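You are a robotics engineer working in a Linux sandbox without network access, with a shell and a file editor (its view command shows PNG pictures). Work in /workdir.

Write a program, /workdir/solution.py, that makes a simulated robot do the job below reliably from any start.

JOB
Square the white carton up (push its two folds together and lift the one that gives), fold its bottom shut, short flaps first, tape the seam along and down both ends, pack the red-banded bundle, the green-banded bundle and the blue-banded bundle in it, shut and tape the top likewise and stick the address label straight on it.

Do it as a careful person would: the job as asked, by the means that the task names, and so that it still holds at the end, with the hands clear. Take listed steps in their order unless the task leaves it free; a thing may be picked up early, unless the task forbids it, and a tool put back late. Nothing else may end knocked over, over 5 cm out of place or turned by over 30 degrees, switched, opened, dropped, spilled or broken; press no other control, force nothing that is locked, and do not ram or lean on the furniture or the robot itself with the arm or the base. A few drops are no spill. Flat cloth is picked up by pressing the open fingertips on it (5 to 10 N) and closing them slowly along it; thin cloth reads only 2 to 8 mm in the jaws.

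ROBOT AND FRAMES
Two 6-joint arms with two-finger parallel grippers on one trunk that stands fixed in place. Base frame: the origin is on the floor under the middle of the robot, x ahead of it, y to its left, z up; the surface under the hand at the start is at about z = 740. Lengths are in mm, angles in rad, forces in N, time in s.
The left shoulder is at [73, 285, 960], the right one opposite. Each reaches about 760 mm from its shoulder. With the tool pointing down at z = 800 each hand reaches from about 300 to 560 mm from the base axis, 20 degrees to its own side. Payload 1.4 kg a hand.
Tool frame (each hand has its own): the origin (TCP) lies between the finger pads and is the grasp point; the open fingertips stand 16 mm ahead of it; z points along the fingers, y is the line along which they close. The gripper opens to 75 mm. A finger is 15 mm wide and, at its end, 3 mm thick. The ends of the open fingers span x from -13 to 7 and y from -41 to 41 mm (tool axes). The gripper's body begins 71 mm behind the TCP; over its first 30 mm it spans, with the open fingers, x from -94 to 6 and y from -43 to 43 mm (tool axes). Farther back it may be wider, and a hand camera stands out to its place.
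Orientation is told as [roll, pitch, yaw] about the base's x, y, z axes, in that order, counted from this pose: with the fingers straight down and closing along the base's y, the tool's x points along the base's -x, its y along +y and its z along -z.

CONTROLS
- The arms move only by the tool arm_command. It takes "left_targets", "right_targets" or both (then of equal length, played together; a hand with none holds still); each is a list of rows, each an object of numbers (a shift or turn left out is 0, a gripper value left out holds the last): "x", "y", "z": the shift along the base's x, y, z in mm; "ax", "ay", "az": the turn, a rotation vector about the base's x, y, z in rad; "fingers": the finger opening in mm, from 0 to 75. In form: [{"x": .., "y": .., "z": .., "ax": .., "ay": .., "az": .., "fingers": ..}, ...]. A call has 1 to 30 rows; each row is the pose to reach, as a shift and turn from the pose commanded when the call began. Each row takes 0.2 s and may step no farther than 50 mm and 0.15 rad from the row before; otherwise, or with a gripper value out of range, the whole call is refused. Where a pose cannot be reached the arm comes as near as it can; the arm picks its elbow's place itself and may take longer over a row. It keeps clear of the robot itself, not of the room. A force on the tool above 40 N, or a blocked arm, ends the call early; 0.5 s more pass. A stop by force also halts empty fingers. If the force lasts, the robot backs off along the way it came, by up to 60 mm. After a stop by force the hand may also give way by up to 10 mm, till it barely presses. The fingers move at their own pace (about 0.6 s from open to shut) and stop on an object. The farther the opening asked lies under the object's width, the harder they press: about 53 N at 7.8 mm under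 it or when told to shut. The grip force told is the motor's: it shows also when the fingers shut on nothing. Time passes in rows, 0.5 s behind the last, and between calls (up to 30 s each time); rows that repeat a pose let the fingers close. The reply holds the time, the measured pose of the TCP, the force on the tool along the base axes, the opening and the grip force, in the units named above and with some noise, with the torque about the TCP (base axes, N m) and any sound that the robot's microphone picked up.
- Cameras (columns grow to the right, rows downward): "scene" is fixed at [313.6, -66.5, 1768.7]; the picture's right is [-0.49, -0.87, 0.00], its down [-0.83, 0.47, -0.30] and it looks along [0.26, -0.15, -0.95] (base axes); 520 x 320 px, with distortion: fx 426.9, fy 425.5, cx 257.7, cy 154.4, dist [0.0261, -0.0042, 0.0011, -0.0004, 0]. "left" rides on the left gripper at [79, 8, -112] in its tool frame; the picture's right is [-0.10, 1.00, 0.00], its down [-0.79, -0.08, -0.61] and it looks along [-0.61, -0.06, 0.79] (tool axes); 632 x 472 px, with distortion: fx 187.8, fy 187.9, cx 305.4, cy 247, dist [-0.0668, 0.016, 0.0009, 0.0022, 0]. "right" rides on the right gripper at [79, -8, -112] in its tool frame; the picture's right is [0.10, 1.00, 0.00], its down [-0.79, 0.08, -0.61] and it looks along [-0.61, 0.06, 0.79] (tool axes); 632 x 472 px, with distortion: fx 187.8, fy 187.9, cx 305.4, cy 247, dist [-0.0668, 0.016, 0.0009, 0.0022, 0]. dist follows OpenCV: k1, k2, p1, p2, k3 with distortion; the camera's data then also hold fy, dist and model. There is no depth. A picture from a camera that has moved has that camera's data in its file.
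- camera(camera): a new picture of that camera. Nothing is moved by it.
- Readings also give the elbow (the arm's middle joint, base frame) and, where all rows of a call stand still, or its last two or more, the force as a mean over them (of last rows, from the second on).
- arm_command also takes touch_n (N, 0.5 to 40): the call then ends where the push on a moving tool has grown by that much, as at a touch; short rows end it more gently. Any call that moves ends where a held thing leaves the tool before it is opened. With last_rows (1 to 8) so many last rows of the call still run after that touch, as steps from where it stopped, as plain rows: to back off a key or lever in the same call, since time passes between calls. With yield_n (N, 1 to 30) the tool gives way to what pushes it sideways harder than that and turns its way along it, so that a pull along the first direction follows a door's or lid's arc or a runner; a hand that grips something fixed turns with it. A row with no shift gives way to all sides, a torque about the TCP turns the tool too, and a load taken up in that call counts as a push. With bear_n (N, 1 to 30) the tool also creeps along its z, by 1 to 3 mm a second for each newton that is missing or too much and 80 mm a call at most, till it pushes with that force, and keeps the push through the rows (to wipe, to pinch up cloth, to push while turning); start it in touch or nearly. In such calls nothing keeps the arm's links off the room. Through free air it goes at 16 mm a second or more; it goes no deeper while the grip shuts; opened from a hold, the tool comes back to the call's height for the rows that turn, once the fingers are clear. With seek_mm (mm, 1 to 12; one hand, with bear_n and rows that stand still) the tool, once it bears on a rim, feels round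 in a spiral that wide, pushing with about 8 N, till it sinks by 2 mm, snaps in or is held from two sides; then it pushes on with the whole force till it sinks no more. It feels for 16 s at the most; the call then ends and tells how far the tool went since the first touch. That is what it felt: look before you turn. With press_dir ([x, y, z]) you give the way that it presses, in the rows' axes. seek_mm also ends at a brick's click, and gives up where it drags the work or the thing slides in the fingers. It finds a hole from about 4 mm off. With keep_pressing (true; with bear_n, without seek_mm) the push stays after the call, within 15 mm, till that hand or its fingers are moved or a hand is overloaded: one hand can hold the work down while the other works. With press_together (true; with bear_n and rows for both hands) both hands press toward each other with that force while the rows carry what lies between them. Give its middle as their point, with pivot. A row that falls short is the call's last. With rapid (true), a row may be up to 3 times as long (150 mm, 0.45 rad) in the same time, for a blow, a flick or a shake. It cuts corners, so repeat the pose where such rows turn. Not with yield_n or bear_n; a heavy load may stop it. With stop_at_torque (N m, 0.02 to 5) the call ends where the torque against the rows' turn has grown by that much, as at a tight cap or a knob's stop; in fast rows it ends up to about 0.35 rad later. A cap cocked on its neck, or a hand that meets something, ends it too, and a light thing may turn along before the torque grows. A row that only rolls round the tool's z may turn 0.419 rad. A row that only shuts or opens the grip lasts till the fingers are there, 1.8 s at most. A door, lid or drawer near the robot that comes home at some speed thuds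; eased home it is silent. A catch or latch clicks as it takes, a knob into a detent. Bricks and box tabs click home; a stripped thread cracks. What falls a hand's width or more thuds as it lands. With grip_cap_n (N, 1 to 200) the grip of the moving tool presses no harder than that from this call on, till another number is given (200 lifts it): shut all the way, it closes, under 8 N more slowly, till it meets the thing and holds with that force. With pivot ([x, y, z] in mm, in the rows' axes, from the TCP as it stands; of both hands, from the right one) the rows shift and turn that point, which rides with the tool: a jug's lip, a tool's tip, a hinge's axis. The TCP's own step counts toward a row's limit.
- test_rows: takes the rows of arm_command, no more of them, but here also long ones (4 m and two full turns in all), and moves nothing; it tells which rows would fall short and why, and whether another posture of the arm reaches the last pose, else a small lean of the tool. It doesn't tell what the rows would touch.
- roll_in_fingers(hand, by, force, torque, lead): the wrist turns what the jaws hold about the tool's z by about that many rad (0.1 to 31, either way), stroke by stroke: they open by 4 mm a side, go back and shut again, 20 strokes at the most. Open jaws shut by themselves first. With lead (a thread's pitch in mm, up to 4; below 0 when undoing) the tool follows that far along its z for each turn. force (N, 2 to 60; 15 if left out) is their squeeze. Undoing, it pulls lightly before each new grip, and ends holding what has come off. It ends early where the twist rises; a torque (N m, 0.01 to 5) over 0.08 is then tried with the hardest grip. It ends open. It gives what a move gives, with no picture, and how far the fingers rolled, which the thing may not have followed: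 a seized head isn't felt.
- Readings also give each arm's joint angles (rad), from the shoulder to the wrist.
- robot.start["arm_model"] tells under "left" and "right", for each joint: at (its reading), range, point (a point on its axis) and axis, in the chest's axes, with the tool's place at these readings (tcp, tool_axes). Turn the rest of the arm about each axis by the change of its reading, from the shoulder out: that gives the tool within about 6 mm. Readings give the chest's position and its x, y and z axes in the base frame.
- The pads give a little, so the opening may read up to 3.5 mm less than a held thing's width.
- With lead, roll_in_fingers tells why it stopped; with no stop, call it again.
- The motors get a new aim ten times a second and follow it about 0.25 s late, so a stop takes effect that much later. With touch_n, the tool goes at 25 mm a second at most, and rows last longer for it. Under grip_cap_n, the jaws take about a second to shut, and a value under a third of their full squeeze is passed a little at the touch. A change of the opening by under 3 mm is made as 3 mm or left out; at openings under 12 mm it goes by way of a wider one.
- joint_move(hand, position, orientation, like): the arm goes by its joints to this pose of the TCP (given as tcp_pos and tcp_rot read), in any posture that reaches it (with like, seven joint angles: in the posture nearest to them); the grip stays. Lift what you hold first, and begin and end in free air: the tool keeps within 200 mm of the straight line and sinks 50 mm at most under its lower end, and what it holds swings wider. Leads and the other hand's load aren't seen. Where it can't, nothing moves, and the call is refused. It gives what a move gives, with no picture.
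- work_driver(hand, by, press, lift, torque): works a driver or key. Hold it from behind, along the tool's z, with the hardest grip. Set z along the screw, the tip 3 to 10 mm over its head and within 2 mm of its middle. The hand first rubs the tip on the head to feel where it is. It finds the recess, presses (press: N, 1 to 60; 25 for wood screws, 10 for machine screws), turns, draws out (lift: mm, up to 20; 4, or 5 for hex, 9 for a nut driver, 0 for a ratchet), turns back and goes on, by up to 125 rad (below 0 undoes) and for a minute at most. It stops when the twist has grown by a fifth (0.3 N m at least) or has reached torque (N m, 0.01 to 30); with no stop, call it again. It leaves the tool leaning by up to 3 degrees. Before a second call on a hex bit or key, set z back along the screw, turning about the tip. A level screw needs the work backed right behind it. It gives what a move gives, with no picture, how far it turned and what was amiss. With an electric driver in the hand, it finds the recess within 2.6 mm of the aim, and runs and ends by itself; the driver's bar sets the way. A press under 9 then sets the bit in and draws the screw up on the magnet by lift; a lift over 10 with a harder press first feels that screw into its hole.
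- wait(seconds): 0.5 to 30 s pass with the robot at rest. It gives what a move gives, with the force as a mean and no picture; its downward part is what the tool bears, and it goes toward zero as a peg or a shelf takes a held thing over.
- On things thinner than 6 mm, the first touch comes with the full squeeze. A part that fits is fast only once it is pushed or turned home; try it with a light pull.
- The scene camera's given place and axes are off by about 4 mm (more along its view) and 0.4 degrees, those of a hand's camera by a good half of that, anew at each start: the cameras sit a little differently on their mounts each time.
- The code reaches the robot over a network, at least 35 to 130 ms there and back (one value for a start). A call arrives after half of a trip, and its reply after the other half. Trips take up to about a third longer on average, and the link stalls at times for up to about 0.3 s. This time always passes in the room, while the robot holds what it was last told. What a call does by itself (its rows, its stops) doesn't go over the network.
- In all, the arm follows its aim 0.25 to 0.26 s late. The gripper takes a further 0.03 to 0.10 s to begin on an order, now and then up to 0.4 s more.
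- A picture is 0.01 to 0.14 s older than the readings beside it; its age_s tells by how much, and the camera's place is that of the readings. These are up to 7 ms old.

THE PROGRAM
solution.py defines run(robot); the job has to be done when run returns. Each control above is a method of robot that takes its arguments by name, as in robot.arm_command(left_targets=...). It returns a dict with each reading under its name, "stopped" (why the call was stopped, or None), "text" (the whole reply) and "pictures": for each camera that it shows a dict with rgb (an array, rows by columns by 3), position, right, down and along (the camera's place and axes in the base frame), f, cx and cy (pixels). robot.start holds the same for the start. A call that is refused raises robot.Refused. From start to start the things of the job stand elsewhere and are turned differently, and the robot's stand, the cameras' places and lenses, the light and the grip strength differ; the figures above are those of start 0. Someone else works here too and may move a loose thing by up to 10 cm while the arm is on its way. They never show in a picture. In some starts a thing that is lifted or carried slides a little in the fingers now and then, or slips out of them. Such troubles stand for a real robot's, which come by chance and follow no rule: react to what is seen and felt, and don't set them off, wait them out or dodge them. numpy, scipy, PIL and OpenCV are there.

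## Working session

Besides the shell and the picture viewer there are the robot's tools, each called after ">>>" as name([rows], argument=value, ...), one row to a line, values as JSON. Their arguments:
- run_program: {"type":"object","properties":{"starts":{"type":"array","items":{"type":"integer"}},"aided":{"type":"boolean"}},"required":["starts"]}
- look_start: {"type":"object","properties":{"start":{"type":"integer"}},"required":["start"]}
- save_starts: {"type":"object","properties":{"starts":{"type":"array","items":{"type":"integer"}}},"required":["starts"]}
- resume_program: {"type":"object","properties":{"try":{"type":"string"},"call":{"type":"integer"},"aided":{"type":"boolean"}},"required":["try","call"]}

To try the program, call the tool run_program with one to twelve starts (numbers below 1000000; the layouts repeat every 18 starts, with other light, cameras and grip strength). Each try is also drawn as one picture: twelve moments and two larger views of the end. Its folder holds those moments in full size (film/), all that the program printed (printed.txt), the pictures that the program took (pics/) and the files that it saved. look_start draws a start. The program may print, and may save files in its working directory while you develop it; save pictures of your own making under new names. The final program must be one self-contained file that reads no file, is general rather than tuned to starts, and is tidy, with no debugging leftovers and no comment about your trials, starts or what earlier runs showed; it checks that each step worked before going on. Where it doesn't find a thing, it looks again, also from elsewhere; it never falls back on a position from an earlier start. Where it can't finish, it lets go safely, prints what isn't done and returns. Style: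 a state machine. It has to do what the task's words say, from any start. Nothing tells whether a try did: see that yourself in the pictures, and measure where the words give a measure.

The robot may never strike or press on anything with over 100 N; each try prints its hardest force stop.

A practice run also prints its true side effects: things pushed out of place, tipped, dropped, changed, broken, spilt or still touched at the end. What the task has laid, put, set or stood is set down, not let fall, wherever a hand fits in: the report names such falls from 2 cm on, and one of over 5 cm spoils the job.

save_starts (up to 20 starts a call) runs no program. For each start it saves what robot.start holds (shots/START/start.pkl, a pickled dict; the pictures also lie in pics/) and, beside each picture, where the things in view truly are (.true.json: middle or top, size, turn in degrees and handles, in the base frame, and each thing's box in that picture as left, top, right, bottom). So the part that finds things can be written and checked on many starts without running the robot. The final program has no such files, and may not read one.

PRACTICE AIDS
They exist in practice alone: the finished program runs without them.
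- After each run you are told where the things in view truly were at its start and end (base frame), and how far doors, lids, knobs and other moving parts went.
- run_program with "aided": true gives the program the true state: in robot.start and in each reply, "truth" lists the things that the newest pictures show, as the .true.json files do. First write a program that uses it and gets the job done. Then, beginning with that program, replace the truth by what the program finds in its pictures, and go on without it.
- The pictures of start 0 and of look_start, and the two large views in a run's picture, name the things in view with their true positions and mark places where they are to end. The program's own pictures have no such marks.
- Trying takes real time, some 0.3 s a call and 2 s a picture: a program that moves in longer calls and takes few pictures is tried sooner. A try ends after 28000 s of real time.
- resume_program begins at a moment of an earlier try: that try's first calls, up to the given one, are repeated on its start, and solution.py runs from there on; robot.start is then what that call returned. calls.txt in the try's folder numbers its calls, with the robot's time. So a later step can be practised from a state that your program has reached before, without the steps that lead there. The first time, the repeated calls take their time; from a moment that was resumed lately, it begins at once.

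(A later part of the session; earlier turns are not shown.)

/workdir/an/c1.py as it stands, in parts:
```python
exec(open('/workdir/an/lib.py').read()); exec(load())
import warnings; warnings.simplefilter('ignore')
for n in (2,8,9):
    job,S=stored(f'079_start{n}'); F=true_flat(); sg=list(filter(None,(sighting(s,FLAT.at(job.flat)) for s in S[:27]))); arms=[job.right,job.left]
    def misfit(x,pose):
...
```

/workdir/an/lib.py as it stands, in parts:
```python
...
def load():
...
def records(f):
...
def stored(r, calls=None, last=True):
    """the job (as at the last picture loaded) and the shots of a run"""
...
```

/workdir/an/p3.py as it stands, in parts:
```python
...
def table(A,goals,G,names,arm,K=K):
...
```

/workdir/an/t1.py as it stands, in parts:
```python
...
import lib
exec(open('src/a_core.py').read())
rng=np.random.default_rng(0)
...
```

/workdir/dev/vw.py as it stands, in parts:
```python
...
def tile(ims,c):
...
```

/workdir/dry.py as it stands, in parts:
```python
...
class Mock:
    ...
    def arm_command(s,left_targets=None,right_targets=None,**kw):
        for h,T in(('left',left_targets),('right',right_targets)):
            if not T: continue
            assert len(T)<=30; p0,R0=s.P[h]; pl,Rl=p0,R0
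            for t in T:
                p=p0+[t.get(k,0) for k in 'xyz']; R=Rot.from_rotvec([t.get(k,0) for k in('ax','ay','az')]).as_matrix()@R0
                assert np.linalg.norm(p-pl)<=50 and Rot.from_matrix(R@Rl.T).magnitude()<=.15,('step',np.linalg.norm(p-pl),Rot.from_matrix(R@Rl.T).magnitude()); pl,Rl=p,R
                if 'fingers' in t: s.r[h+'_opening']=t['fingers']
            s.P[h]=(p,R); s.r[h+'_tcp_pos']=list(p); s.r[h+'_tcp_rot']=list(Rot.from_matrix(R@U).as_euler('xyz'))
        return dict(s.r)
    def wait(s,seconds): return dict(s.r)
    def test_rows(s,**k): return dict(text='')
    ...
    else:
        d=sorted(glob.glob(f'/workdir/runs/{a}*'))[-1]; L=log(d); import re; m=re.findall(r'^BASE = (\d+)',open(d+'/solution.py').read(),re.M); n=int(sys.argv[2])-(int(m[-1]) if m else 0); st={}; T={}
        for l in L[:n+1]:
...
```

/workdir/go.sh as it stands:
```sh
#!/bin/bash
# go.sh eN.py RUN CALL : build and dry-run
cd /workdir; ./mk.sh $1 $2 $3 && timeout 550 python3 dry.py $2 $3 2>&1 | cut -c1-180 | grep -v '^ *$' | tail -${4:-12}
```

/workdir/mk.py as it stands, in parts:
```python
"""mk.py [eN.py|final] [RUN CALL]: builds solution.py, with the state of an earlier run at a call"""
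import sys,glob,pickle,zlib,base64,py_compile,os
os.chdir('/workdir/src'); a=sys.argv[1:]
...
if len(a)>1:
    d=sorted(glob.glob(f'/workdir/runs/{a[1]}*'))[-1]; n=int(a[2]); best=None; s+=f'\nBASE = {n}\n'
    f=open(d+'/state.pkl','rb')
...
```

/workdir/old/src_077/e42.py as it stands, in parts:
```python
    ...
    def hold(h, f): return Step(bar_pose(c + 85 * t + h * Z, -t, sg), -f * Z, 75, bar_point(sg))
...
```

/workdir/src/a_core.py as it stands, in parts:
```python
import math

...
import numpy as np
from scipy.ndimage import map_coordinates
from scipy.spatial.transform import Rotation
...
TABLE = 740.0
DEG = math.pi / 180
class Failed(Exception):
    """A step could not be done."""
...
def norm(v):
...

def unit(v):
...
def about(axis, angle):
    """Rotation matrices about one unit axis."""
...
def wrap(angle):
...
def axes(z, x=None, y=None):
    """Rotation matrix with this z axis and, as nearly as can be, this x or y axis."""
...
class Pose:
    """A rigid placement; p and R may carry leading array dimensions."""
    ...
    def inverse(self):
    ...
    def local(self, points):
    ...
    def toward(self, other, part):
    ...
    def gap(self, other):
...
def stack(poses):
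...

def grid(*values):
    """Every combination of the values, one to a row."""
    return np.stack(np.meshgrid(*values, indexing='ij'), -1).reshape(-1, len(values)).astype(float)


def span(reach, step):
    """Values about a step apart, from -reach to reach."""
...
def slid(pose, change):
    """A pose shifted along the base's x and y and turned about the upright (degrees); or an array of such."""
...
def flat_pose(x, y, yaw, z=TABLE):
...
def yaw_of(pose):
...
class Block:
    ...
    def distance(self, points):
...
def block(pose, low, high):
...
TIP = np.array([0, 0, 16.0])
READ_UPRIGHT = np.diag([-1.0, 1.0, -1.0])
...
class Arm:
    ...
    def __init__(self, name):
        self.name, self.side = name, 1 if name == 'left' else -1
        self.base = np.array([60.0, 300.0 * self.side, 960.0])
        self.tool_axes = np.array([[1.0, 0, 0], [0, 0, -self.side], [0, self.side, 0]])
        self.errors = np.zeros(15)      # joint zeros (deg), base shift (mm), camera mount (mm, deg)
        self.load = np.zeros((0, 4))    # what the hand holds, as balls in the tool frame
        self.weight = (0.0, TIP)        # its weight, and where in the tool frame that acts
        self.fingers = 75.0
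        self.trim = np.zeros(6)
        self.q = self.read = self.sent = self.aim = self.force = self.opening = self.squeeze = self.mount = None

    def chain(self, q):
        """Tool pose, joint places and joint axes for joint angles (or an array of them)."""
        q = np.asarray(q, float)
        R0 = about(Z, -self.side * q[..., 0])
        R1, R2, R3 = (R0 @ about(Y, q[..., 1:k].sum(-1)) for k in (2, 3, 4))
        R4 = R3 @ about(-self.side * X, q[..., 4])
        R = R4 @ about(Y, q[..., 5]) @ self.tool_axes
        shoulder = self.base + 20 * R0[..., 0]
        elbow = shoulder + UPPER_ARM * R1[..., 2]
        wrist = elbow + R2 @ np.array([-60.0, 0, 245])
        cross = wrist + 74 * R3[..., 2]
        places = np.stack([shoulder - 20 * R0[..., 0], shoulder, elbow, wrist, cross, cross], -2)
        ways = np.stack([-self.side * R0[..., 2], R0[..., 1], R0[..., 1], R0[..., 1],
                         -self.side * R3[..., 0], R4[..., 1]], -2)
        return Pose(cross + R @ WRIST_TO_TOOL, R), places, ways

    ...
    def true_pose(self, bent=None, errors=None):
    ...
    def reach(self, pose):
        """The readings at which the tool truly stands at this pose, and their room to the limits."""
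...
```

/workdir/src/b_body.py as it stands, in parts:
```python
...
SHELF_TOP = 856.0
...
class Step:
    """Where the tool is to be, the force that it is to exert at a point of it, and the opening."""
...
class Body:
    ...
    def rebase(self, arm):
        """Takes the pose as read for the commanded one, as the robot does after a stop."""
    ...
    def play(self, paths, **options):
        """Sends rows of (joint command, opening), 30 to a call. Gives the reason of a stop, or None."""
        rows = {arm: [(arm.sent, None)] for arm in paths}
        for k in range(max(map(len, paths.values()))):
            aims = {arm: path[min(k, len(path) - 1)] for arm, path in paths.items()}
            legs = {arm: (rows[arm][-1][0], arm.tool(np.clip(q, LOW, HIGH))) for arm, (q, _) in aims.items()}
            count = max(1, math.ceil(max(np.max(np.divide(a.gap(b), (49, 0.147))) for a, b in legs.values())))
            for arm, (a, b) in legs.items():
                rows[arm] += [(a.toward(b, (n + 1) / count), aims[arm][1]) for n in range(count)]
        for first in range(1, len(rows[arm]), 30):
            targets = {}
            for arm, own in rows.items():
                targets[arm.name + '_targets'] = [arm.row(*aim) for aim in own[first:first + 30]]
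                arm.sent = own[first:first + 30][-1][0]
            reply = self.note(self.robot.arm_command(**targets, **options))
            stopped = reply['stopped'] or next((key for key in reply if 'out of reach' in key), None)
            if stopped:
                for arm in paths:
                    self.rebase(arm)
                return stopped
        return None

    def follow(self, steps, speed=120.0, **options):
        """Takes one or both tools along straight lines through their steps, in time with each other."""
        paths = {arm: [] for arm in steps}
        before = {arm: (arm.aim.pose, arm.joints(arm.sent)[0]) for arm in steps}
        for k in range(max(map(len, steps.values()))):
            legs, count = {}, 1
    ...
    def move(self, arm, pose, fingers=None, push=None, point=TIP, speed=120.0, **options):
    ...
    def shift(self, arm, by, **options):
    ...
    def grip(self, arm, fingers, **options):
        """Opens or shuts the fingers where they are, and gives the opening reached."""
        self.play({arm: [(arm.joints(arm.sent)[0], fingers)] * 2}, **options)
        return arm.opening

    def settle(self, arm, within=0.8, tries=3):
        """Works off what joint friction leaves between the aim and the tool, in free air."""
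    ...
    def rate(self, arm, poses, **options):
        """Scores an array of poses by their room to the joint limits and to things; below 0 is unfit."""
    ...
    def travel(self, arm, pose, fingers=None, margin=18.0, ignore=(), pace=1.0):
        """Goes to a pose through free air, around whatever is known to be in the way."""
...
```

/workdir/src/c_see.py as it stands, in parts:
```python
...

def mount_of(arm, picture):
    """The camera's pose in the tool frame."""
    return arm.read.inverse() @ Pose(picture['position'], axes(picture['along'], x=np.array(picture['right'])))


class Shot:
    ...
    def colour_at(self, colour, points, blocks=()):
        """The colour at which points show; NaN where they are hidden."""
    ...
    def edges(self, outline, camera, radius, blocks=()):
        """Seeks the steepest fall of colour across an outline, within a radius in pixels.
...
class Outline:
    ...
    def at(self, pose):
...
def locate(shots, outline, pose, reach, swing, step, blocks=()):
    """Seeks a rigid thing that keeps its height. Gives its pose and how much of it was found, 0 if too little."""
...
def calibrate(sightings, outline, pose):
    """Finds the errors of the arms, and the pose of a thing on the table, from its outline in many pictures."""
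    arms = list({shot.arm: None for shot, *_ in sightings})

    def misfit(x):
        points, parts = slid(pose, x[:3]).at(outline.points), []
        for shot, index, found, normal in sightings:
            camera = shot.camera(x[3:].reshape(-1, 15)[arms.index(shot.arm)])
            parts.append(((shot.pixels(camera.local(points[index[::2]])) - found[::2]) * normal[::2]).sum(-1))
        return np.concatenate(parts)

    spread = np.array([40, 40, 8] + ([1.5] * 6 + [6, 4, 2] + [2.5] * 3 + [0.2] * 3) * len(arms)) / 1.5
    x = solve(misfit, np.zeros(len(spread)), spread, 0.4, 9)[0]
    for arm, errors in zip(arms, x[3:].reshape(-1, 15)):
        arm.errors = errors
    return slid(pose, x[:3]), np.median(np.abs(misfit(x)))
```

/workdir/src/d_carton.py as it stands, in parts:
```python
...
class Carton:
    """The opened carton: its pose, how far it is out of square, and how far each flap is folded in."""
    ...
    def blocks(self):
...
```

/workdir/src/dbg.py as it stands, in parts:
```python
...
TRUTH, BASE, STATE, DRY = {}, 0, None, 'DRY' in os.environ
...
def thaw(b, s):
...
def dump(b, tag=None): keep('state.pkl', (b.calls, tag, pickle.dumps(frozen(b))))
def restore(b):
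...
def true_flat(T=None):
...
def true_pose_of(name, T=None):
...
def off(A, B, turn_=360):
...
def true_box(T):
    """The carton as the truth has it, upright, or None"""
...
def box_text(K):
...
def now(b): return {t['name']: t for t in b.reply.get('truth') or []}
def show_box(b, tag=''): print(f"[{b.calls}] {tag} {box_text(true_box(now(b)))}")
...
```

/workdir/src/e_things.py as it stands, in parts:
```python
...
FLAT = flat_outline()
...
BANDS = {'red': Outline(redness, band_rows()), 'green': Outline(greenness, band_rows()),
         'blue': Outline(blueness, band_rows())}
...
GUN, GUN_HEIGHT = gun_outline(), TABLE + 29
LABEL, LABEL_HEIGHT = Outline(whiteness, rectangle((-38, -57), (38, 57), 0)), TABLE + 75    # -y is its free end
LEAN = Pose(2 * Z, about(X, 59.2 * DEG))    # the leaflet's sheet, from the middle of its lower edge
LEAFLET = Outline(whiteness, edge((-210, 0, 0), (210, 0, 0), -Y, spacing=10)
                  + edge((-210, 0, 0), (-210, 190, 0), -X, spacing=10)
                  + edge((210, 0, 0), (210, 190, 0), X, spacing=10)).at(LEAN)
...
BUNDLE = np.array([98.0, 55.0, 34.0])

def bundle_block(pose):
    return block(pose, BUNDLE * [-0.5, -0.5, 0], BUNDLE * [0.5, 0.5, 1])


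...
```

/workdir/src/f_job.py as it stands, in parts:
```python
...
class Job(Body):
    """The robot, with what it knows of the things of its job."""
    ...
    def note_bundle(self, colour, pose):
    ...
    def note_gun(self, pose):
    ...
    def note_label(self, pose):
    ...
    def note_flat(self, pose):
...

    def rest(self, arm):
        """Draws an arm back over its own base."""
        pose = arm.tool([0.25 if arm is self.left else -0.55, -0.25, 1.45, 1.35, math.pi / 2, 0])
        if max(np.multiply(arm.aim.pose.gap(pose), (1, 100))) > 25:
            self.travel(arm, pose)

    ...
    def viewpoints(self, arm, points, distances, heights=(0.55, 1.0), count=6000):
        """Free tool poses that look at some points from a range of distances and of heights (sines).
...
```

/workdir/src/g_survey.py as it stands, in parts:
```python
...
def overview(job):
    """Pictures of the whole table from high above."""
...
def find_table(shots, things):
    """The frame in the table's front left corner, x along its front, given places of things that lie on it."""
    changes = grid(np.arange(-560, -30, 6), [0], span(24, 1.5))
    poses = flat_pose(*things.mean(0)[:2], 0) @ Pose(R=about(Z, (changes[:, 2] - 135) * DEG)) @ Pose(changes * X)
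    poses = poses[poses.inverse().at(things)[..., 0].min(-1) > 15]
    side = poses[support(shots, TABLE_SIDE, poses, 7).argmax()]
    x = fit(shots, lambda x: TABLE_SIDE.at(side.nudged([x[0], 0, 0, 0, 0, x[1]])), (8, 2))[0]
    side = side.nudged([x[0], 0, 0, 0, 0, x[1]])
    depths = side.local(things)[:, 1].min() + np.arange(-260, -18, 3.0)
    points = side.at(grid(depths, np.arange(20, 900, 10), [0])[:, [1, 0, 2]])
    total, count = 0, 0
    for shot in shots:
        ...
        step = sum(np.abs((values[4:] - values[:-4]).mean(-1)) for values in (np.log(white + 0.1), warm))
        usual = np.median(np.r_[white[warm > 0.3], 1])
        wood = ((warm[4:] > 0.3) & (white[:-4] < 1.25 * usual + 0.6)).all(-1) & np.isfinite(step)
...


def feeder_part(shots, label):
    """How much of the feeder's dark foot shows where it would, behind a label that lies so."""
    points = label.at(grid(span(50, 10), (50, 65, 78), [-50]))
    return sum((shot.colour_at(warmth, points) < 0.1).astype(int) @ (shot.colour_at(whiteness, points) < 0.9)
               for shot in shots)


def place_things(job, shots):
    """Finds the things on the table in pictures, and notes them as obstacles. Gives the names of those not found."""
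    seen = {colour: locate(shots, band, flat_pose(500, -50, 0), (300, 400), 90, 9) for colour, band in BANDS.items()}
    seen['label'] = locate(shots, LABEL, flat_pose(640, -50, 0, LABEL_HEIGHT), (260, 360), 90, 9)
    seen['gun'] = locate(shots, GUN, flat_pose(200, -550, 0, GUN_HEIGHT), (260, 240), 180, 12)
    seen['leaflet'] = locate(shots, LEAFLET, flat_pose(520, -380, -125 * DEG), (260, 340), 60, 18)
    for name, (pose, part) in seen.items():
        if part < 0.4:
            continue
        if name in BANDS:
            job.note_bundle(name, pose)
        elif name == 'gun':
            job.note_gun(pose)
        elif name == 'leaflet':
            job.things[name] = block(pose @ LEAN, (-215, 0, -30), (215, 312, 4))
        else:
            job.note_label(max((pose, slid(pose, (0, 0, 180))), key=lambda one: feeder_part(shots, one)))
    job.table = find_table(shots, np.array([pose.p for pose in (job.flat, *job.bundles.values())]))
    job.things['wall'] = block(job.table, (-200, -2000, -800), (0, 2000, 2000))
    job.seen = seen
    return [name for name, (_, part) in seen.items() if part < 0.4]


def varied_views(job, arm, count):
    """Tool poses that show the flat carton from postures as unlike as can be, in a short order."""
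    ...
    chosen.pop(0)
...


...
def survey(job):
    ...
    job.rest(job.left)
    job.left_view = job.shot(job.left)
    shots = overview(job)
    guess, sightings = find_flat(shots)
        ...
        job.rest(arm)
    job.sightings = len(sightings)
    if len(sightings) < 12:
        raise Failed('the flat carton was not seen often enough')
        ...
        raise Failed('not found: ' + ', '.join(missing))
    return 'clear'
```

```bash
cd /workdir && python3 - <<'EOF'
s=open('src/a_core.py').read()
s=s.replace('''def grid(*values):''','''def join(*arrays):
    return Pose(np.concatenate([poses.p for poses in arrays]), np.concatenate([poses.R for poses in arrays]))


def placed(spot, R, point):
    """The pose in orientation R (or an array of them) that puts a point of its own on a spot."""
    return Pose(spot - R @ np.asarray(point, float), R)


def grid(*values):''')
s=s.replace('''        self.load = np.zeros((0, 4))    # what the hand holds, as balls in the tool frame
        self.weight = (0.0, TIP)        # its weight, and where in the tool frame that acts
        self.fingers = 75.0
''','''        self.fingers = 75.0
        self.hold()
''')
s=s.replace('''    def chain(self, q):''','''    def hold(self, grip=None, balls=(), weight=0.0):
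        """Notes what the hand holds: the tool's pose in its frame, balls that fill it, and its weight."""
        self.load, self.held = np.reshape(balls, (-1, 4)).astype(float), 0.0 if grip is None else self.opening
        self.weight = (0.0, TIP)
        if grip is not None:
            self.load[:, :3] = grip.local(self.load[:, :3])
            self.weight = (weight, grip.local(0 * X))

    def chain(self, q):''')
open('src/a_core.py','w').write(s)
s=open('src/b_body.py').read()
s=s.replace('''                for arm in paths:
                    self.rebase(arm)
                return stopped
        return None
''','''                for arm in paths:
                    self.rebase(arm)
            for arm in paths:
                if arm.opening < 0.7 * arm.held:
                    arm.hold()
                    raise Failed(f'something has slipped from the {arm.name} hand')
            if stopped:
                return stopped
        return None
''')
s=s.replace('''        """Opens or shuts the fingers where they are, and gives the opening reached."""
''','''        """Opens or shuts the fingers where they are, and gives the opening reached."""
        if fingers > 0:
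            arm.hold()
''')
open('src/b_body.py','w').write(s)
s=open('src/c_see.py').read()
s=s.replace("[6, 4, 2]","[12, 4, 2]")
s=s.replace('''def mount_of(''','''def middle(values):
    """The median of those values that are known; NaN if there are too few."""
    values = np.ravel(values)
    return np.median(values[np.isfinite(values)]) if np.isfinite(values).sum() > 2 else np.nan


def mount_of(''')
open('src/c_see.py','w').write(s)
s=open('src/e_things.py').read()
s=s.replace('''def bundle_block(''','''def locate_bundle(shots, colour, pose, reach):
    """A bundle's pose near a first one, or None."""
    band = BANDS[colour]
    found, part = locate(shots, band, pose, reach, 90, 9)
    inner, outer = (middle([shot.colour_at(band.colour, found.at(grid((-x, x), span(22, 11), [32.5]))) for shot in shots])
                    for x in (14, 34))
    return slid(found, (0, 0, 180 * (found.R[:, 0] @ pose.R[:, 0] < 0))) if part > 0.1 and inner - outer > 0.2 else None


def bundle_block(''')
open('src/e_things.py','w').write(s)
s=open('src/g_survey.py').read()
a=s.index('def place_things'); b=s.index('def varied_views')
s=s[:a]+'''def place_things(job, shots):
    """Finds the things on the table in pictures, and notes them as obstacles. Gives the names of those not found."""
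    missing = []
    for colour in BANDS:
        pose = locate_bundle(shots, colour, flat_pose(500, -50, 0), (300, 400))
        job.note_bundle(colour, pose) if pose else missing.append(f'the {colour}-banded bundle')
    pose, part = locate(shots, LABEL, flat_pose(640, -50, 0, LABEL_HEIGHT), (260, 360), 90, 9)
    pose = max((pose, slid(pose, (0, 0, 180))), key=lambda one: feeder_part(shots, one))
    job.note_label(pose) if part > 0.4 else missing.append('the label')
    pose, part = locate(shots, GUN, flat_pose(200, -550, 0, GUN_HEIGHT), (260, 240), 180, 12)
    job.note_gun(pose) if part > 0.4 else missing.append('the tape gun')
    pose, part = locate(shots, LEAFLET, flat_pose(520, -380, -125 * DEG), (260, 340), 60, 18)
    if part > 0.4:
        job.things['leaflet'] = block(pose @ LEAN, (-215, 0, -30), (215, 312, 4))
    job.table = find_table(shots, np.array([pose.p for pose in (job.flat, *job.bundles.values())]))
    job.things['wall'] = block(job.table, (-200, -2000, -800), (0, 2000, 2000))
    return missing


'''+s[b:]
s=s.replace("    job.left_view = job.shot(job.left)\n","    job.shot(job.left)\n").replace("    job.sightings = len(sightings)\n","").replace("return 'clear'","return shelve")
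s=s.replace("usual = np.median(np.r_[white[warm > 0.3], 1])","usual = middle(white[warm > 0.3])")
s=s.replace('''    points = label.at(grid(span(50, 10), (50, 65, 78), [-50]))
    return sum((shot.colour_at(warmth, points) < 0.1).astype(int) @ (shot.colour_at(whiteness, points) < 0.9)
               for shot in shots)''','''    points = label.at(grid(span(50, 10), (50, 65, 78), [-50]))
    return sum(((shot.colour_at(warmth, points) < 0.1) & (shot.colour_at(whiteness, points) < 0.9)).sum()
               for shot in shots)''')
open('src/g_survey.py','w').write(s)
s=open('src/f_job.py').read()
s=s.replace('''    def rest(self, arm):''','''    def table_room(self, points, ignore):
        """How far sets of points keep from the things on the table and, less strictly, from its edges."""
        least = self.table.local(points)[..., :2].min(-1) + 10
        for name, thing in self.things.items():
            if not name.startswith(ignore):
                least = np.minimum(least, thing.distance(points))
        return least.min(-1)

    def rest(self, arm):''')
s+='''
    def look_from(self, arm, points, distances=(200, 330), heights=(0.6, 1.0)):
        """Takes a picture of some points from a good place, the nearer to where the arm is the better."""
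        poses, fitness, part = self.viewpoints(arm, points, distances, heights)
        effort = np.abs(arm.reach(poses)[0] - arm.q).max(-1)
        self.travel(arm, poses[(part + 0.3 * fitness - 0.12 * effort).argmax()])
        return self.shot(arm)

    def nearer_arm(self, point):
        return self.left if point[1] > 0 else self.right
'''
open('src/f_job.py','w').write(s)
EOF
cat > src/h_bundles.py <<'EOF'


# ---------------------------------------------------------------- handling the bundles

def both_ways(poses):
    return join(poses, Pose(R=about(Z, math.pi)) @ poses)


def pitched(degrees):
    return about(Y, np.asarray(degrees) * DEG) @ READ_UPRIGHT


def sliding_grips():
    """Tool poses on a bundle's top: on both open fingertips, or on the side of the shut ones for the reach."""
    leans = np.concatenate([pitched([0, -15, -30, -42]),
                            about(Y, -62 * DEG) @ about(Z, np.array([-80, 80]) * DEG) @ READ_UPRIGHT])
    turns = (about(Z, np.arange(0, 360, 15) * DEG)[:, None] @ leans).reshape(-1, 3, 3)
    return stack([placed([x, 0, BUNDLE[2]], R, [-6 * np.sign(R[2, 0]) * (abs(R[2, 0]) > 0.1), 0, 16])
                  for x in (0, -25, 25) for R in turns])


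BUNDLE_BALLS = grid((-40, -13, 13, 40), (-18.5, 18.5), (9, 25), [9])
FOOT = grid((-49, -16, 16, 49), (-27.5, 0, 27.5), [17])
GRIPS = both_ways(stack([Pose([x, 0, 23], R) for R in pitched(span(45, 7.5)) for x in (0, -20, 20)]))
PACK_GRIPS = both_ways(stack([Pose([12, 0, 23], pitched(20))]))
SLIDES = sliding_grips()
SLIDE_OPENINGS = np.where(np.abs(SLIDES.R[:, 2, 1]) < 0.1, 30, 0)
SHELF_PLACES = slid(Pose(SHELF_TOP * Z), grid((55, 80), (-105, -10, 85), (-15, 0, 15)))


def grip_scores(job, arm, colour, pose, grips, opening=68):
    """Scores grips of a bundle at a pose, and the way down to them."""
    options = dict(opening=opening, touching=True, ignore=('arm', 'bundle ' + colour))
    return np.minimum(*(job.rate(arm, pose @ grips + height * Z, **options) for height in (0, 45)))


def find_bundle(job, colour):
    """Looks for a bundle where it was last, and then all over the table."""
    pose = job.bundles[colour]
    arm = job.nearer_arm(pose.p)
    job.rest(job.other(arm))
    found = locate_bundle([job.look_from(arm, pose.at(FOOT + 20 * Z))], colour, pose, 130)
    if not found:
        job.rest(job.left)
        found = locate_bundle(overview(job), colour, flat_pose(450, -150, 0), (350, 500))
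    if not found:
        raise Failed(f'the {colour}-banded bundle is lost')
    job.note_bundle(colour, found)


def come_over(job, arm, colour, grip, height, opening):
    """Brings the hand over its grip of a bundle, and gives the bundle's pose as seen from there."""
    planned = job.bundles[colour]
    job.rest(job.other(arm))
    job.travel(arm, planned @ grip + height * Z, opening)
    found = locate_bundle([job.shot(arm)], colour, planned, 120)
    job.note_bundle(colour, found) if found else find_bundle(job, colour)
    if not found or np.max(np.divide(planned.gap(found), (30, 0.3))) > 1 or arm.reach(found @ grip)[1] < -0.01:
        raise Failed(f'the {colour}-banded bundle is not where it was')
    job.move(arm, found @ grip + (height - 12) * Z)
    job.settle(arm, 1.5)
    return found


def pick_bundle(job, arm, colour, grip):
    pose = come_over(job, arm, colour, grip, 50, 74)
    job.move(arm, pose @ grip, speed=60)
    if arm.true_pose().p[2] > arm.aim.pose.p[2] + 8 or not 49 < job.grip(arm, 0) < 60:
        job.grip(arm, 74)
        job.shift(arm, 50 * Z)
        raise Failed(f'the {colour}-banded bundle was not gripped')
    del job.things['bundle ' + colour]
    arm.hold(grip, BUNDLE_BALLS, 0.8)
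    job.shift(arm, 40 * Z, speed=80)


def set_down(job, arm, pose, opening):
    """Lowers what the hand holds till it stands, and lets go."""
    job.move(arm, pose + 4 * Z, speed=60)
    job.move(arm, pose + -3 * Z, push=-2 * Z, speed=30)
    job.move(arm, Pose([*pose.p[:2], arm.true_pose().p[2]], pose.R))
    job.grip(arm, opening)


def carry_bundle(job, arm, colour, grip, goal):
    pick_bundle(job, arm, colour, grip)
    job.travel(arm, goal @ grip + 30 * Z)
    set_down(job, arm, goal @ grip, 72)
    job.note_bundle(colour, goal)
    job.shift(arm, 50 * Z)
    found = locate_bundle([job.shot(arm)], colour, goal, 30)
    job.note_bundle(colour, found) if found else find_bundle(job, colour)


def drag(job, arm, start, end, force):
    """Presses the fingertips on something that lies on the table, and draws it along."""
    job.move(arm, start, push=-3 * Z, speed=40)
    pull = 0.3 * force * unit(end.p - start.p + 1e-6)
    steps = [Step(start.toward(end, part), -force * Z + pull * (part > 0)) for part in np.linspace(0, 1, 5)]
    job.follow({arm: steps}, 60)
    job.follow({arm: [Step(arm.true_pose()), Step(arm.true_pose() + 45 * Z)]}, 80)


def slide_bundle(job, arm, colour, number, goal):
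    pose = come_over(job, arm, colour, SLIDES[number], 35, SLIDE_OPENINGS[number])
    drag(job, arm, pose @ SLIDES[number], goal @ SLIDES[number], 6)
    job.note_bundle(colour, goal)
    find_bundle(job, colour)


def move_bundle(job, colour, goals, worth, good):
    """Carries or slides a bundle to the goal of most worth that is good. Tells whether there was one."""
    pose, name, options = job.bundles[colour], 'bundle ' + colour, []
    goals, worth = goals[worth > 0], np.tile(worth[worth > 0], 2)
    goals = join(goals, goals @ Pose(R=about(Z, math.pi)))
    near = (norm(goals.p - pose.p) < 200) & (goals.p[:, 2] < TABLE + 10) & (goals.R[:, :, 0] @ pose.R[:, 0] > 0.2)
    for k in np.flatnonzero(near):
        swept = stack([pose.toward(goals[k], part) for part in np.linspace(0.15, 1, 8)])
        near[k] = (job.table_room(swept.at(FOOT), (name,)) > np.linspace(-6, 6, 8)).all()
    for arm in job.arms:
        for grips, opening, cost, allowed in ((GRIPS, 68, np.abs(GRIPS.p[:, 0]) / 200, worth > 0),
                                              (SLIDES, 30, 0.4 * (SLIDE_OPENINGS == 0), near)):
            first = grip_scores(job, arm, colour, pose, grips, opening) - cost
            usable, among = np.flatnonzero(first > 0.15), np.flatnonzero(allowed)
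            if len(usable) and len(among):
                scores = np.minimum(arm.reach(goals[among][:, None] @ grips[usable])[1] / 0.2, first[usable])
                options += [(worth[k] + 0.5 * row.max() - 0.2 * (grips is SLIDES), arm, grips, opening, goals[k],
                             usable[np.argsort(-row)[:min(4, (row > 0.15).sum())]])
                            for k, row in zip(among, scores) if row.max() > 0.15]
    for _, arm, grips, opening, goal, numbers in sorted(options, key=lambda option: -option[0])[:400]:
        last = grip_scores(job, arm, colour, goal, grips[numbers], opening)
        if last.max() > 0.3 and good(goal):
            number = numbers[(last > min(last.max(), 0.6) - 0.01).argmax()]
            if grips is SLIDES:
                slide_bundle(job, arm, colour, number, goal)
            else:
                carry_bundle(job, arm, colour, GRIPS[number], goal)
            return True
    return False


def to_shelf(job, colour):
    room = np.min([np.full(len(SHELF_PLACES.p), 60.0)]
                  + [bundle_block(pose).distance(SHELF_PLACES.at(FOOT)).min(-1)
                     for other, pose in job.bundles.items() if other != colour], 0)
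    ease = np.minimum(*(job.right.reach(SHELF_PLACES[:, None] @ PACK_GRIPS + height * Z)[1] for height in (0, 60)))
    worth = np.where(room > 22, np.minimum(ease.max(1) / 0.25, 1), -1)
    return move_bundle(job, colour, SHELF_PLACES, worth,
                       lambda goal: grip_scores(job, job.right, colour, goal, PACK_GRIPS).max() > 0.4)


def into_reach(job, colour):
    goals = slid(job.bundles[colour], grid(span(175, 25), span(175, 25), span(60, 30)))
    room = job.table_room(goals.at(FOOT), ('bundle ' + colour,))
    ease = np.max([np.clip(arm.reach(goals[:, None] @ GRIPS)[1] / 0.2, 0, 1).sum(1) for arm in job.arms], 0)
    worth = np.where(room > 15, np.minimum(ease / 20 + np.minimum(room, 40) / 100 - 0.4, 1), -1)
    return move_bundle(job, colour, goals, worth - norm(goals.p - job.bundles[colour].p) / 1000,
                       lambda goal: max(grip_scores(job, arm, colour, goal, GRIPS).max() for arm in job.arms) > 0.5)


def shelve(job):
    """Makes room on the table: the bundles wait on the robot's own shelf till the carton is ready."""
    for colour in BANDS:
        if 'bundle ' + colour not in job.things:
            find_bundle(job, colour)
    lying = [colour for colour, pose in job.bundles.items() if pose.p[2] < TABLE + 10]
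    if not lying:
        return place_flat
    if any(to_shelf(job, colour) for colour in lying) or any(into_reach(job, colour) for colour in lying):
        return shelve
    raise Failed('no bundle can be reached')
EOF
cat > src/w_run.py <<'EOF'


# ---------------------------------------------------------------- the state machine

def run(robot):
    work(Job(robot), survey)


def work(job, state):
    failures, visits = Counter(), Counter()
    while state:
        visits[state] += 1
        try:
            if visits[state] > 14:
                raise Failed('it does not get on')
            state = enter(job, state)
        except (Failed, job.robot.Refused) as reason:
            failures[state] += 1
            print(f'{state.__name__}: {reason}')
            if failures[state] > 3:
                return


def enter(job, state):
    return state(job)
EOF
sed -i 's/^import math$/import math\nfrom collections import Counter/' src/a_core.py
cat >> src/dbg.py <<'EOF'
UNTIL = ()
def enter(job, state):
    dump(job, state.__name__); print(f'[{job.calls}] ->', state.__name__, f"t={job.reply.get('t', 0):.0f} real={time.time() - T0:.0f}")
    return None if state.__name__ in UNTIL else state(job)
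T0 = time.time()
def resumed(robot):
    job = Job(robot)
    if STATE: restore(job)
    for a in job.arms: a.__dict__.setdefault('held', 0.0)
    return job
def traced(name, text):
    f = globals()[name]
    def g(*a, **k):
        r = f(*a, **k); print('  ', name, text(r, *a, **k)); return r
    g.__name__ = name; globals()[name] = g
def bundle_off(c, P): return 'None' if not P else off(P, true_pose_of(c + '-banded bundle'), 180) if c + '-banded bundle' in TRUTH else '?'
if DRY:
    def locate_bundle(shots, colour, pose, reach): return pose
def run(robot):
    job = resumed(robot)
    try: main(job)
    finally: dump(job, 'end'); print('end', job.calls); print(' ' * 2500)
EOF
cat > src/e2.py <<'EOF'
def place_flat(job): return None
traced('locate_bundle', lambda r, s, c, p, reach: (c, len(s), bundle_off(c, r)))
traced('carry_bundle', lambda r, job, arm, c, g, goal: (arm.name, c, goal.p, TRUTH[c + '-banded bundle']['centre']))
traced('slide_bundle', lambda r, job, arm, c, n, goal: (arm.name, c, goal.p, TRUTH[c + '-banded bundle']['centre'], off(job.bundles[c], goal)))
def main(job):
    if STATE:
        for c in BANDS: job.note_bundle(c, slid(true_pose_of(c + '-banded bundle'), (*(job.flat.p - true_flat().p)[:2], 0)))
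        for a in job.arms: job.rebase(a)
    work(job, shelve if STATE else survey)
EOF
for n in 1:70 2:70 6:69 8:68 9:68 17:69; do echo "== $n"; ./go.sh e2.py 079_start${n%:*} ${n#*:} 12 | grep -v locate_b; done
```

```text
== 1:70
state of call (69, None)
shelve: the green-banded bundle was not gripped
[79] -> shelve t=131 real=0
shelve: the green-banded bundle was not gripped
[87] -> shelve t=131 real=0
shelve: the green-banded bundle was not gripped
[95] -> shelve t=131 real=0
shelve: the green-banded bundle was not gripped
end 103
== 2:70
state of call (70, None)
shelve: the green-banded bundle was not gripped
[77] -> shelve t=126 real=0
shelve: the green-banded bundle was not gripped
[84] -> shelve t=126 real=0
shelve: the green-banded bundle was not gripped
[91] -> shelve t=126 real=0
shelve: the green-banded bundle was not gripped
end 98
== 6:69
state of call (69, None)
shelve: the red-banded bundle was not gripped
[76] -> shelve t=130 real=0
shelve: the red-banded bundle was not gripped
[83] -> shelve t=130 real=0
shelve: the red-banded bundle was not gripped
[90] -> shelve t=130 real=0
shelve: the red-banded bundle was not gripped
end 97
== 8:68
state of call (68, None)
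shelve: the red-banded bundle was not gripped
[77] -> shelve t=118 real=0
shelve: the red-banded bundle was not gripped
[85] -> shelve t=118 real=0
shelve: the red-banded bundle was not gripped
[93] -> shelve t=118 real=0
shelve: the red-banded bundle was not gripped
end 101
== 9:68
state of call (68, None)
shelve: the red-banded bundle was not gripped
[77] -> shelve t=132 real=0
shelve: the red-banded bundle was not gripped
[85] -> shelve t=132 real=0
shelve: the red-banded bundle was not gripped
[93] -> shelve t=132 real=0
shelve: the red-banded bundle was not gripped
end 101
== 17:69
state of call (69, None)
shelve: the green-banded bundle was not gripped
[78] -> shelve t=131 real=0
shelve: the green-banded bundle was not gripped
[86] -> shelve t=131 real=0
shelve: the green-banded bundle was not gripped
[94] -> shelve t=131 real=0
shelve: the green-banded bundle was not gripped
end 102
```

```bash
cd /workdir && python3 - <<'EOF'
s=open('mk.py').read().replace("glob.glob(f'/workdir/runs/{a[1]}*')","glob.glob(f'/workdir/runs/{a[1]}'+('' if '_' in a[1] else '*'))"); open('mk.py','w').write(s)
s=open('dry.py').read().replace("glob.glob(f'/workdir/runs/{a}*')","glob.glob(f'/workdir/runs/{a}'+('' if '_' in a else '*'))")
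s=s.replace("if 'fingers' in t: s.r[h+'_opening']=t['fingers']","""if 'fingers' in t:
                    names=' '.join(f.function for f in inspect.stack(0)); w=0
                    if ' grip ' in names: w=54.5 if 'bundle' in names else 21.7 if 'gun' in names else 0.3 if 'label' in names else 2.5
                    s.r[h+'_opening']=max(t['fingers'],w)""").replace("import sys,","import inspect,sys,")
open('dry.py','w').write(s)
EOF
for n in 1:70 2:70 6:69 8:68 9:68 17:69; do echo "== $n"; ./go.sh e2.py 079_start${n%:*} ${n#*:} 32 | grep -v 'locate_b\|->'; done
```

```text
== 1:70
state of call (70, None)
   carry_bundle ('left', 'red', array([  55., -105.,  856.]), [689.0, 39.0, 757.0])
   carry_bundle ('left', 'green', array([ 80.,  85., 856.]), [497.0, -15.0, 757.0])
   carry_bundle ('right', 'blue', array([ 55., -10., 856.]), [592.0, -75.0, 757.0])
end 117
== 2:70
state of call (70, None)
   carry_bundle ('right', 'green', array([  55., -105.,  856.]), [546.0, -172.0, 757.0])
   carry_bundle ('left', 'red', array([ 55., -10., 856.]), [573.0, 25.0, 757.0])
   carry_bundle ('right', 'blue', array([ 80.,  85., 856.]), [599.0, -282.0, 757.0])
end 113
== 6:69
state of call (69, None)
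   carry_bundle ('right', 'red', array([  55., -105.,  856.]), [506.0, -210.0, 757.0])
   carry_bundle ('left', 'green', array([ 55., -10., 856.]), [407.0, -18.0, 757.0])
   carry_bundle ('left', 'blue', array([ 80.,  85., 856.]), [508.0, 81.0, 757.0])
end 111
== 8:68
state of call (68, None)
   carry_bundle ('left', 'red', array([  55., -105.,  856.]), [496.0, 60.0, 757.0])
   carry_bundle ('left', 'green', array([ 55., -10., 856.]), [533.0, -80.0, 757.0])
   carry_bundle ('left', 'blue', array([ 80.,  85., 856.]), [448.0, -121.0, 757.0])
end 111
== 9:68
state of call (68, None)
   carry_bundle ('left', 'red', array([  55., -105.,  856.]), [495.0, 30.0, 757.0])
   carry_bundle ('right', 'blue', array([ 55., -10., 856.]), [598.0, -149.0, 757.0])
   slide_bundle ('left', 'green', array([557. ,  69.8, 740. ]), [691.0, 24.0, 757.0], '(0 0 0.0)')
   carry_bundle ('left', 'green', array([ 55.,  85., 856.]), [691.0, 24.0, 757.0])
end 123
== 17:69
state of call (69, None)
   carry_bundle ('left', 'green', array([  80., -105.,  856.]), [536.0, -51.0, 757.0])
   carry_bundle ('right', 'red', array([ 80.,  85., 856.]), [671.0, -99.0, 757.0])
   carry_bundle ('right', 'blue', array([ 55., -10., 856.]), [632.0, -246.0, 757.0])
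end 111
```

```bash
cd /workdir && sed -i 's/    return move_bundle(job, colour, SHELF_PLACES, worth,/    return move_bundle(job, colour, SHELF_PLACES, worth - norm(SHELF_PLACES.p - job.bundles[colour].p) \/ 1500,/' src/h_bundles.py && cat > src/i_open.py <<'EOF'


# ---------------------------------------------------------------- squaring the carton up

FINGER_EDGE = np.array([7.0, 0, 16])
FLAT_RIM = np.vstack([grid(span(185, 37), (-127, 127), [6]), grid((-185, 185), span(127, 42), [6])])
STOP_LEANS = (0, 0.1, 0.2, 0.3)


def fold_stop(lean, opened=0):
    """The shut left fingers against the left fold, in the flat carton's frame, with the walls opened by degrees."""
    return placed([-187.6, 0, 1.3 + 7 * lean], about(Y, -0.2 * opened * DEG) @ axes([0.466, lean, -1], y=-X), TIP)


def fold_lifter(opened=2):
    """The open right fingers under the right fold, which swings up on an arc."""
    spot = [35.1 + 150 * math.cos(opened * DEG), 0, 3.2 + 150 * math.sin(opened * DEG)]
    return placed(spot, axes([-0.675, 0, -1], x=-X), FINGER_EDGE)


def squeeze_scores(job, flats):
    """Scores an array of poses of the flat carton for being squared up there, for each lean of the left hand."""
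    options = dict(touching=True, ignore=('arm', 'carton'))
    right = np.min([job.rate(job.right, flats @ fold_lifter(angle) + 12 * Z, opening=64, **options)
                    for angle in (2, 50, 95, 135)], 0)
    left = [np.min([job.rate(job.left, flats @ fold_stop(lean, angle) + 12 * Z, opening=0, **options)
                    for angle in (0, 95)], 0) - lean for lean in STOP_LEANS]
    lying = job.table_room(flats.at(grid((-185, -75, 35), (-150, 150), [60])), ('carton', 'wall'), overhang=130)
    return np.minimum(left, np.minimum(right, lying / 20))


def find_flat_again(job, arm=None, reach=130):
    """Looks for the flat carton, from where a hand stands or else from above."""
    shot = job.shot(arm) if arm else job.look_from(job.right, job.flat.at(FLAT_RIM), (260, 400), (0.75, 1))
    pose, part = locate([shot], FLAT, job.flat, reach, reach / 3, 10 if reach > 50 else 4)
    if part < 0.5 and not arm:
        pose, part = locate(overview(job), FLAT, job.flat, 200, 60, 14)
    if part < 0.4:
        raise Failed('the flat carton is not to be seen')
    job.note_flat(pose)
    return pose


def place_flat(job):
    """Draws the flat carton to where both hands can get at its folds."""
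    arm = job.right
    job.rest(job.left)
    flat = find_flat_again(job)
    if squeeze_scores(job, stack([flat])).max() > 0.4:
        return square_up
    goals = slid(Pose(TABLE * Z), grid(range(320, 501, 15), range(-380, -179, 15), range(-120, -74, 5)))
    score = np.minimum(squeeze_scores(job, goals).max(0), job.table_room(goals.at(FLAT_RIM), ('carton',), 110) / 25)
    scores = np.mean([np.minimum(score, score[norm(goals.p - slid(goals[k], shift).p).argmin()]) for k in [0] for shift in [(0, 0, 0)]], 0)
    return None
EOF
python3 - <<'EOF'
s=open('/workdir/src/f_job.py').read()
s=s.replace('def table_room(self, points, ignore):','def table_room(self, points, ignore, overhang=10):').replace('least = self.table.local(points)[..., :2].min(-1) + 10','least = (self.table.local(points)[..., :2] + [0, overhang]).min(-1)')
open('/workdir/src/f_job.py','w').write(s)
exec(open('/workdir/an/lib.py').read()); exec(load())
for n in (6,2,17):
    job,S=stored(f'079_start{n}',[0]); 
    for c in BANDS: job.things.pop('bundle '+c,None)
    job,S=stored(f'079_start{n}',[66]); thaw(job,pickle.loads(records(f'/workdir/runs/079_start{n}/state.pkl')[-1][2]))
    for c in BANDS: job.things.pop('bundle '+c,None)
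    xs,ys,As=range(300,501,20),range(-380,-159,20),range(-120,-74,15); t0=time.time()
    G=slid(Pose(TABLE*Z),grid(xs,ys,As)); sc=squeeze_scores(job,G).max(0); rm=job.table_room(G.at(FLAT_RIM),('carton',),110)/25
    sc=np.minimum(sc,rm).reshape(len(xs),len(ys),-1); print(n,job.flat.p,yaw_of(job.flat)/DEG,time.time()-t0, list(As), ys)
    for i,x in enumerate(xs): print(x,'   '.join(''.join('.' if v<0 else str(min(9,int(v*10))) for v in sc[i,:,k]) for k in range(len(As))))
EOF
```

```text
6 [ 258.62 -300.76  740.  ] -134.8195755490285 0.16527605056762695 [-120, -105, -90, -75] range(-380, -159, 20)
300 ............   .......892..   ......499996   ............
320 ......0.....   ......5992..   .......49999   ............
340 ............   .....0.693..   ........4999   ...........2
360 ............   ........54..   .........499   ............
380 ............   ............   ..........46   ............
400 ............   ............   ...........0   ............
420 ............   ............   ............   ............
440 ............   ............   ............   ............
460 ............   ............   ............   ............
480 ............   ............   ............   ............
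500 ............   ............   ............   ............
2 [ 290.15 -346.99  740.  ] -160.8721163062498 0.16418147087097168 [-120, -105, -90, -75] range(-380, -159, 20)
300 ............   ............   ......0.....   ............
320 ............   ............   .....060....   ............
340 ............   ........40..   ....18960...   .....1220...
360 ............   .......583..   ...289995...   ......155...
380 ............   ......6953..   ...2069995..   .......154..
400 ............   ....0695.2..   .....069994.   ........144.
420 ............   ....576...0.   ......079994   .........044
440 ............   .....50.....   .......17770   ...........2
460 ............   ............   ........021.   ............
480 ............   ............   ............   ............
500 ............   ............   ............   ............
17 [ 352.16 -359.59  740.  ] -117.21894957849196 0.16342902183532715 [-120, -105, -90, -75] range(-380, -159, 20)
300 ............   ............   ............   ............
320 .....3......   ............   ............   ............
340 ....33......   ............   ............   ............
360 .....1......   ......5.....   ....34......   ............
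380 ............   ......84....   .....34.....   ............
400 ............   .....5994...   ......43....   ............
420 ............   ....378883..   .......53...   ............
440 ............   .....47883..   ........63..   ............
460 ............   ......37740.   ........072.   ............
480 ............   ........640.   .........182   ............
500 ............   ............   ..........27   ............
```

```bash
cd /workdir && python3 - <<'EOF'
s=open('src/i_open.py').read()
s=s[:s.index('def place_flat')]+'''def place_flat(job):
    """Draws the flat carton to where both hands can get at its folds."""
    arm = job.right
    job.rest(job.left)
    flat = find_flat_again(job)
    xs, ys, yaws = range(290, 501, 15), range(-380, -139, 15), range(-120, -74, 5)
    goals = slid(Pose(TABLE * Z), grid(xs, ys, yaws))
    score = np.minimum(squeeze_scores(job, goals).max(0), job.table_room(goals.at(FLAT_RIM), ('carton',), 110) / 25)
    score = uniform_filter(np.clip(score, -0.3, 1).reshape(len(xs), len(ys), -1), 3, mode='constant').ravel()
    if squeeze_scores(job, stack([flat])).max() > min(0.45, 0.7 * score.max()):
        return square_up
    for number in np.argsort(norm(goals.p - flat.p) / 1000 - score)[:60]:
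        swing = wrap(yaw_of(goals[number]) - yaw_of(flat)) / DEG
        goal = slid(goals[number], (0, 0, 0.15 * swing + np.clip(swing, -3, 3)))
        swept = stack([flat.toward(goal, part) for part in np.linspace(0, 1, 7)])
        grips = job.rate(arm, swept[:, None] @ FLAT_GRIPS + 12 * Z, touching=True, ignore=('carton',)).min(0)
        if grips.max() > 0.2 and job.table_room(swept[1:].at(FLAT_RIM), ('carton',), 150).min() > -5:
            grip = FLAT_GRIPS[(grips - norm(FLAT_GRIPS.p[:, :2]) / 150 + FLAT_GRIPS.R[:, 2, 2] * -2).argmax()]
            job.travel(arm, flat @ grip + 30 * Z, 75)
            drag(job, arm, flat @ grip, goal @ grip, 8)
            job.note_flat(goals[number])
            return place_flat
    raise Failed('there is no room to square the carton up')


def square_up(job):
    """Pushes the folds together, lifts the right one, and bends the walls on past square so that they stay."""
    left, right, flat = job.left, job.right, job.flat
    lean = STOP_LEANS[squeeze_scores(job, stack([flat])).argmax()]
    job.travel(right, flat @ (fold_lifter() + (12, 0, 25)), 64)
    job.travel(left, flat @ (fold_stop(lean) + (-8, 0, 20)), 0)
    for arm in job.arms:
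        job.settle(arm, 2)
    frames = {arm: find_flat_again(job, arm, 20) for arm in job.arms}
    along = flat.R[:, 0]
    stop, lifter = frames[left] @ fold_stop(lean), frames[right] @ fold_lifter()
    job.follow({left: [Step(stop + -6 * along, -5 * Z)], right: [Step(lifter + 6 * along, -5 * Z)]}, 25)
    for force, down, up in ((6, 3, 0), (12, 3, 0), (18, 3, 0), (18, 0, 4), (18, 0, 12), (18, 0, 24)):
        job.follow({left: [Step(stop, force * along - 3 * Z)],
                    right: [Step(lifter + up * Z, -force * along - down * Z, point=FINGER_EDGE)]}, 30)
        job.trace(force, up)
        if abs(norm(left.true_pose().p - right.true_pose().p) - norm(stop.p - lifter.p)) > 20:
            raise Failed('a hand has slipped off its fold')
        if force < 18:
            stop, lifter = Pose(left.true_pose().p, stop.R), Pose(right.true_pose().p, lifter.R)
    frames = {left: stop @ fold_stop(lean).inverse(), right: lifter @ fold_lifter().inverse()}

    def lifting(angle, force, down):
        way = flat.R @ unit([220 + 150 * math.cos(angle * DEG), 0, 150 * math.sin(angle * DEG)])
        return {left: [Step(frames[left] @ fold_stop(lean, angle), force * way * [1, 1, 0] - 3 * Z)],
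                right: [Step(frames[right] @ fold_lifter(angle), -force * way - down * Z, point=FINGER_EDGE)]}

    for stage in ((25, 10, 0), (35, 6, 0), (50, 4, 0), (70, 4, 0), (90, 3, 2), (95, 1, 5)):
        job.follow(lifting(*stage), 40)
        job.trace(*stage)
    job.move(left, left.true_pose() + -35 * along + 25 * Z)
    job.shift(left, -70 * along + 60 * Z)
    for angle, down in ((110, 3), (122, 2), (135, 2), (135, 2), (120, 1), (105, 1), (95, 0)):
        job.follow({right: lifting(angle, 0, down)[right]}, 50)
        job.trace(angle, down)
    job.shift(right, 35 * Z + 20 * along, speed=50)
    del job.things['carton']
    job.note_carton(Carton(flat @ Pose([-75 + 12, 0, 77], about(X, -math.pi / 2)), 9 * DEG))
    return stand_up
'''
s=s.replace("STOP_LEANS = ","""FLAT_GRIPS = stack([placed(spot, about(Z, roll * DEG) @ R, TIP) for spot in grid((0, -50, 50), (0, -50, 50), [11])
                    for roll in (0, 90, 180, 270) for R in pitched([0, -20, 20])])
STOP_LEANS = """)
open('src/i_open.py','w').write(s)
s=open('src/f_job.py').read()
s=s.replace('''    def table_room(''','''    def note_carton(self, carton):
        self.carton = carton
        self.things |= carton.blocks()

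    def table_room(''')
open('src/f_job.py','w').write(s)
s=open('src/a_core.py').read().replace('import map_coordinates','import map_coordinates, uniform_filter'); open('src/a_core.py','w').write(s)
s=open('src/dbg.py').read()
s=s.replace("if DRY:\n    def locate_bundle(shots, colour, pose, reach): return pose\n","""if DRY:
    def locate_bundle(shots, colour, pose, reach): return pose
    def locate(shots, outline, pose, *a, **k): return pose, 1.0
def trace(self, *tag):
    K = true_box(now(self)); print(f"   [{self.calls}]", *tag, '|', box_text(K), '|', *[f"{a.name[0]}{np.round((a.true_pose().p - a.aim.pose.p) @ (K or Carton(Pose())).pose.R)}" for a in self.arms])
Job.trace = trace
""")
open('src/dbg.py','w').write(s)
EOF
cat > src/e2.py <<'EOF'
def stand_up(job):
    K = job.carton; print('guess', box_text(K)); show_box(job)
    pts = K.pose.at(grid((-110, 110), (-75, 75), (-127, 0, 127)))
    for arm in job.arms:
        job.rest(job.other(arm))
        for k in range(2): job.look_from(arm, pts, (280, 400), (0.4, 1)); show_box(job)
    return None
traced('locate_bundle', lambda r, s, c, p, reach: (c, len(s), bundle_off(c, r)))
traced('carry_bundle', lambda r, job, arm, c, g, goal: (arm.name, c, goal.p, TRUTH[c + '-banded bundle']['centre']))
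traced('slide_bundle', lambda r, job, arm, c, n, goal: (arm.name, c, goal.p, TRUTH[c + '-banded bundle']['centre'], off(job.bundles[c], goal)))
traced('find_flat_again', lambda r, job, *a: (r.p, round(yaw_of(r) / DEG), off(r, true_flat())))
def main(job):
    if STATE:
        for c in BANDS: job.note_bundle(c, slid(true_pose_of(c + '-banded bundle'), (*(job.flat.p - true_flat().p)[:2], 0)))
        for a in job.arms: job.rebase(a)
    work(job, shelve if STATE else survey)
EOF
for n in 1:70 2:70 6:69 8:68 9:68 17:69; do echo "== $n"; ./go.sh e2.py 079_start${n%:*} ${n#*:} 132 | grep -v 'locate_b\|->\|bundle\| | \|yaw' | tail -7; done
```

```text
== 1:70
   find_flat_again (array([ 440., -185.,  740.]), -95, '(59 89 11.6)')
   find_flat_again (array([ 440., -185.,  740.]), -95, '(59 89 11.6)')
square_up: a hand has slipped off its fold
   find_flat_again (array([ 440., -185.,  740.]), -95, '(59 89 11.6)')
   find_flat_again (array([ 440., -185.,  740.]), -95, '(59 89 11.6)')
square_up: a hand has slipped off its fold
end 161
== 2:70
   find_flat_again (array([ 380., -245.,  740.]), -95, '(64 97 64.5)')
   find_flat_again (array([ 380., -245.,  740.]), -95, '(64 97 64.5)')
square_up: a hand has slipped off its fold
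   find_flat_again (array([ 380., -245.,  740.]), -95, '(64 97 64.5)')
   find_flat_again (array([ 380., -245.,  740.]), -95, '(64 97 64.5)')
square_up: a hand has slipped off its fold
end 144
== 6:69
   find_flat_again (array([ 305., -215.,  740.]), -95, '(47 85 40.2)')
   find_flat_again (array([ 305., -215.,  740.]), -95, '(47 85 40.2)')
square_up: a hand has slipped off its fold
   find_flat_again (array([ 305., -215.,  740.]), -95, '(47 85 40.2)')
   find_flat_again (array([ 305., -215.,  740.]), -95, '(47 85 40.2)')
square_up: a hand has slipped off its fold
end 148
== 8:68
   find_flat_again (array([ 305., -260.,  740.]), -110, '(96 10 18.5)')
   find_flat_again (array([ 305., -260.,  740.]), -110, '(96 10 18.5)')
square_up: a hand has slipped off its fold
   find_flat_again (array([ 305., -260.,  740.]), -110, '(96 10 18.5)')
   find_flat_again (array([ 305., -260.,  740.]), -110, '(96 10 18.5)')
square_up: a hand has slipped off its fold
end 148
== 9:68
   find_flat_again (array([ 350., -185.,  740.]), -95, '(26 42 39.8)')
   find_flat_again (array([ 350., -185.,  740.]), -95, '(26 42 39.8)')
square_up: a hand has slipped off its fold
   find_flat_again (array([ 350., -185.,  740.]), -95, '(26 42 39.8)')
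   find_flat_again (array([ 350., -185.,  740.]), -95, '(26 42 39.8)')
square_up: a hand has slipped off its fold
end 159
== 17:69
   find_flat_again (array([ 410., -245.,  740.]), -100, '(56 112 17.4)')
   find_flat_again (array([ 410., -245.,  740.]), -100, '(56 112 17.4)')
square_up: a hand has slipped off its fold
   find_flat_again (array([ 410., -245.,  740.]), -100, '(56 112 17.4)')
   find_flat_again (array([ 410., -245.,  740.]), -100, '(56 112 17.4)')
square_up: a hand has slipped off its fold
end 143
```

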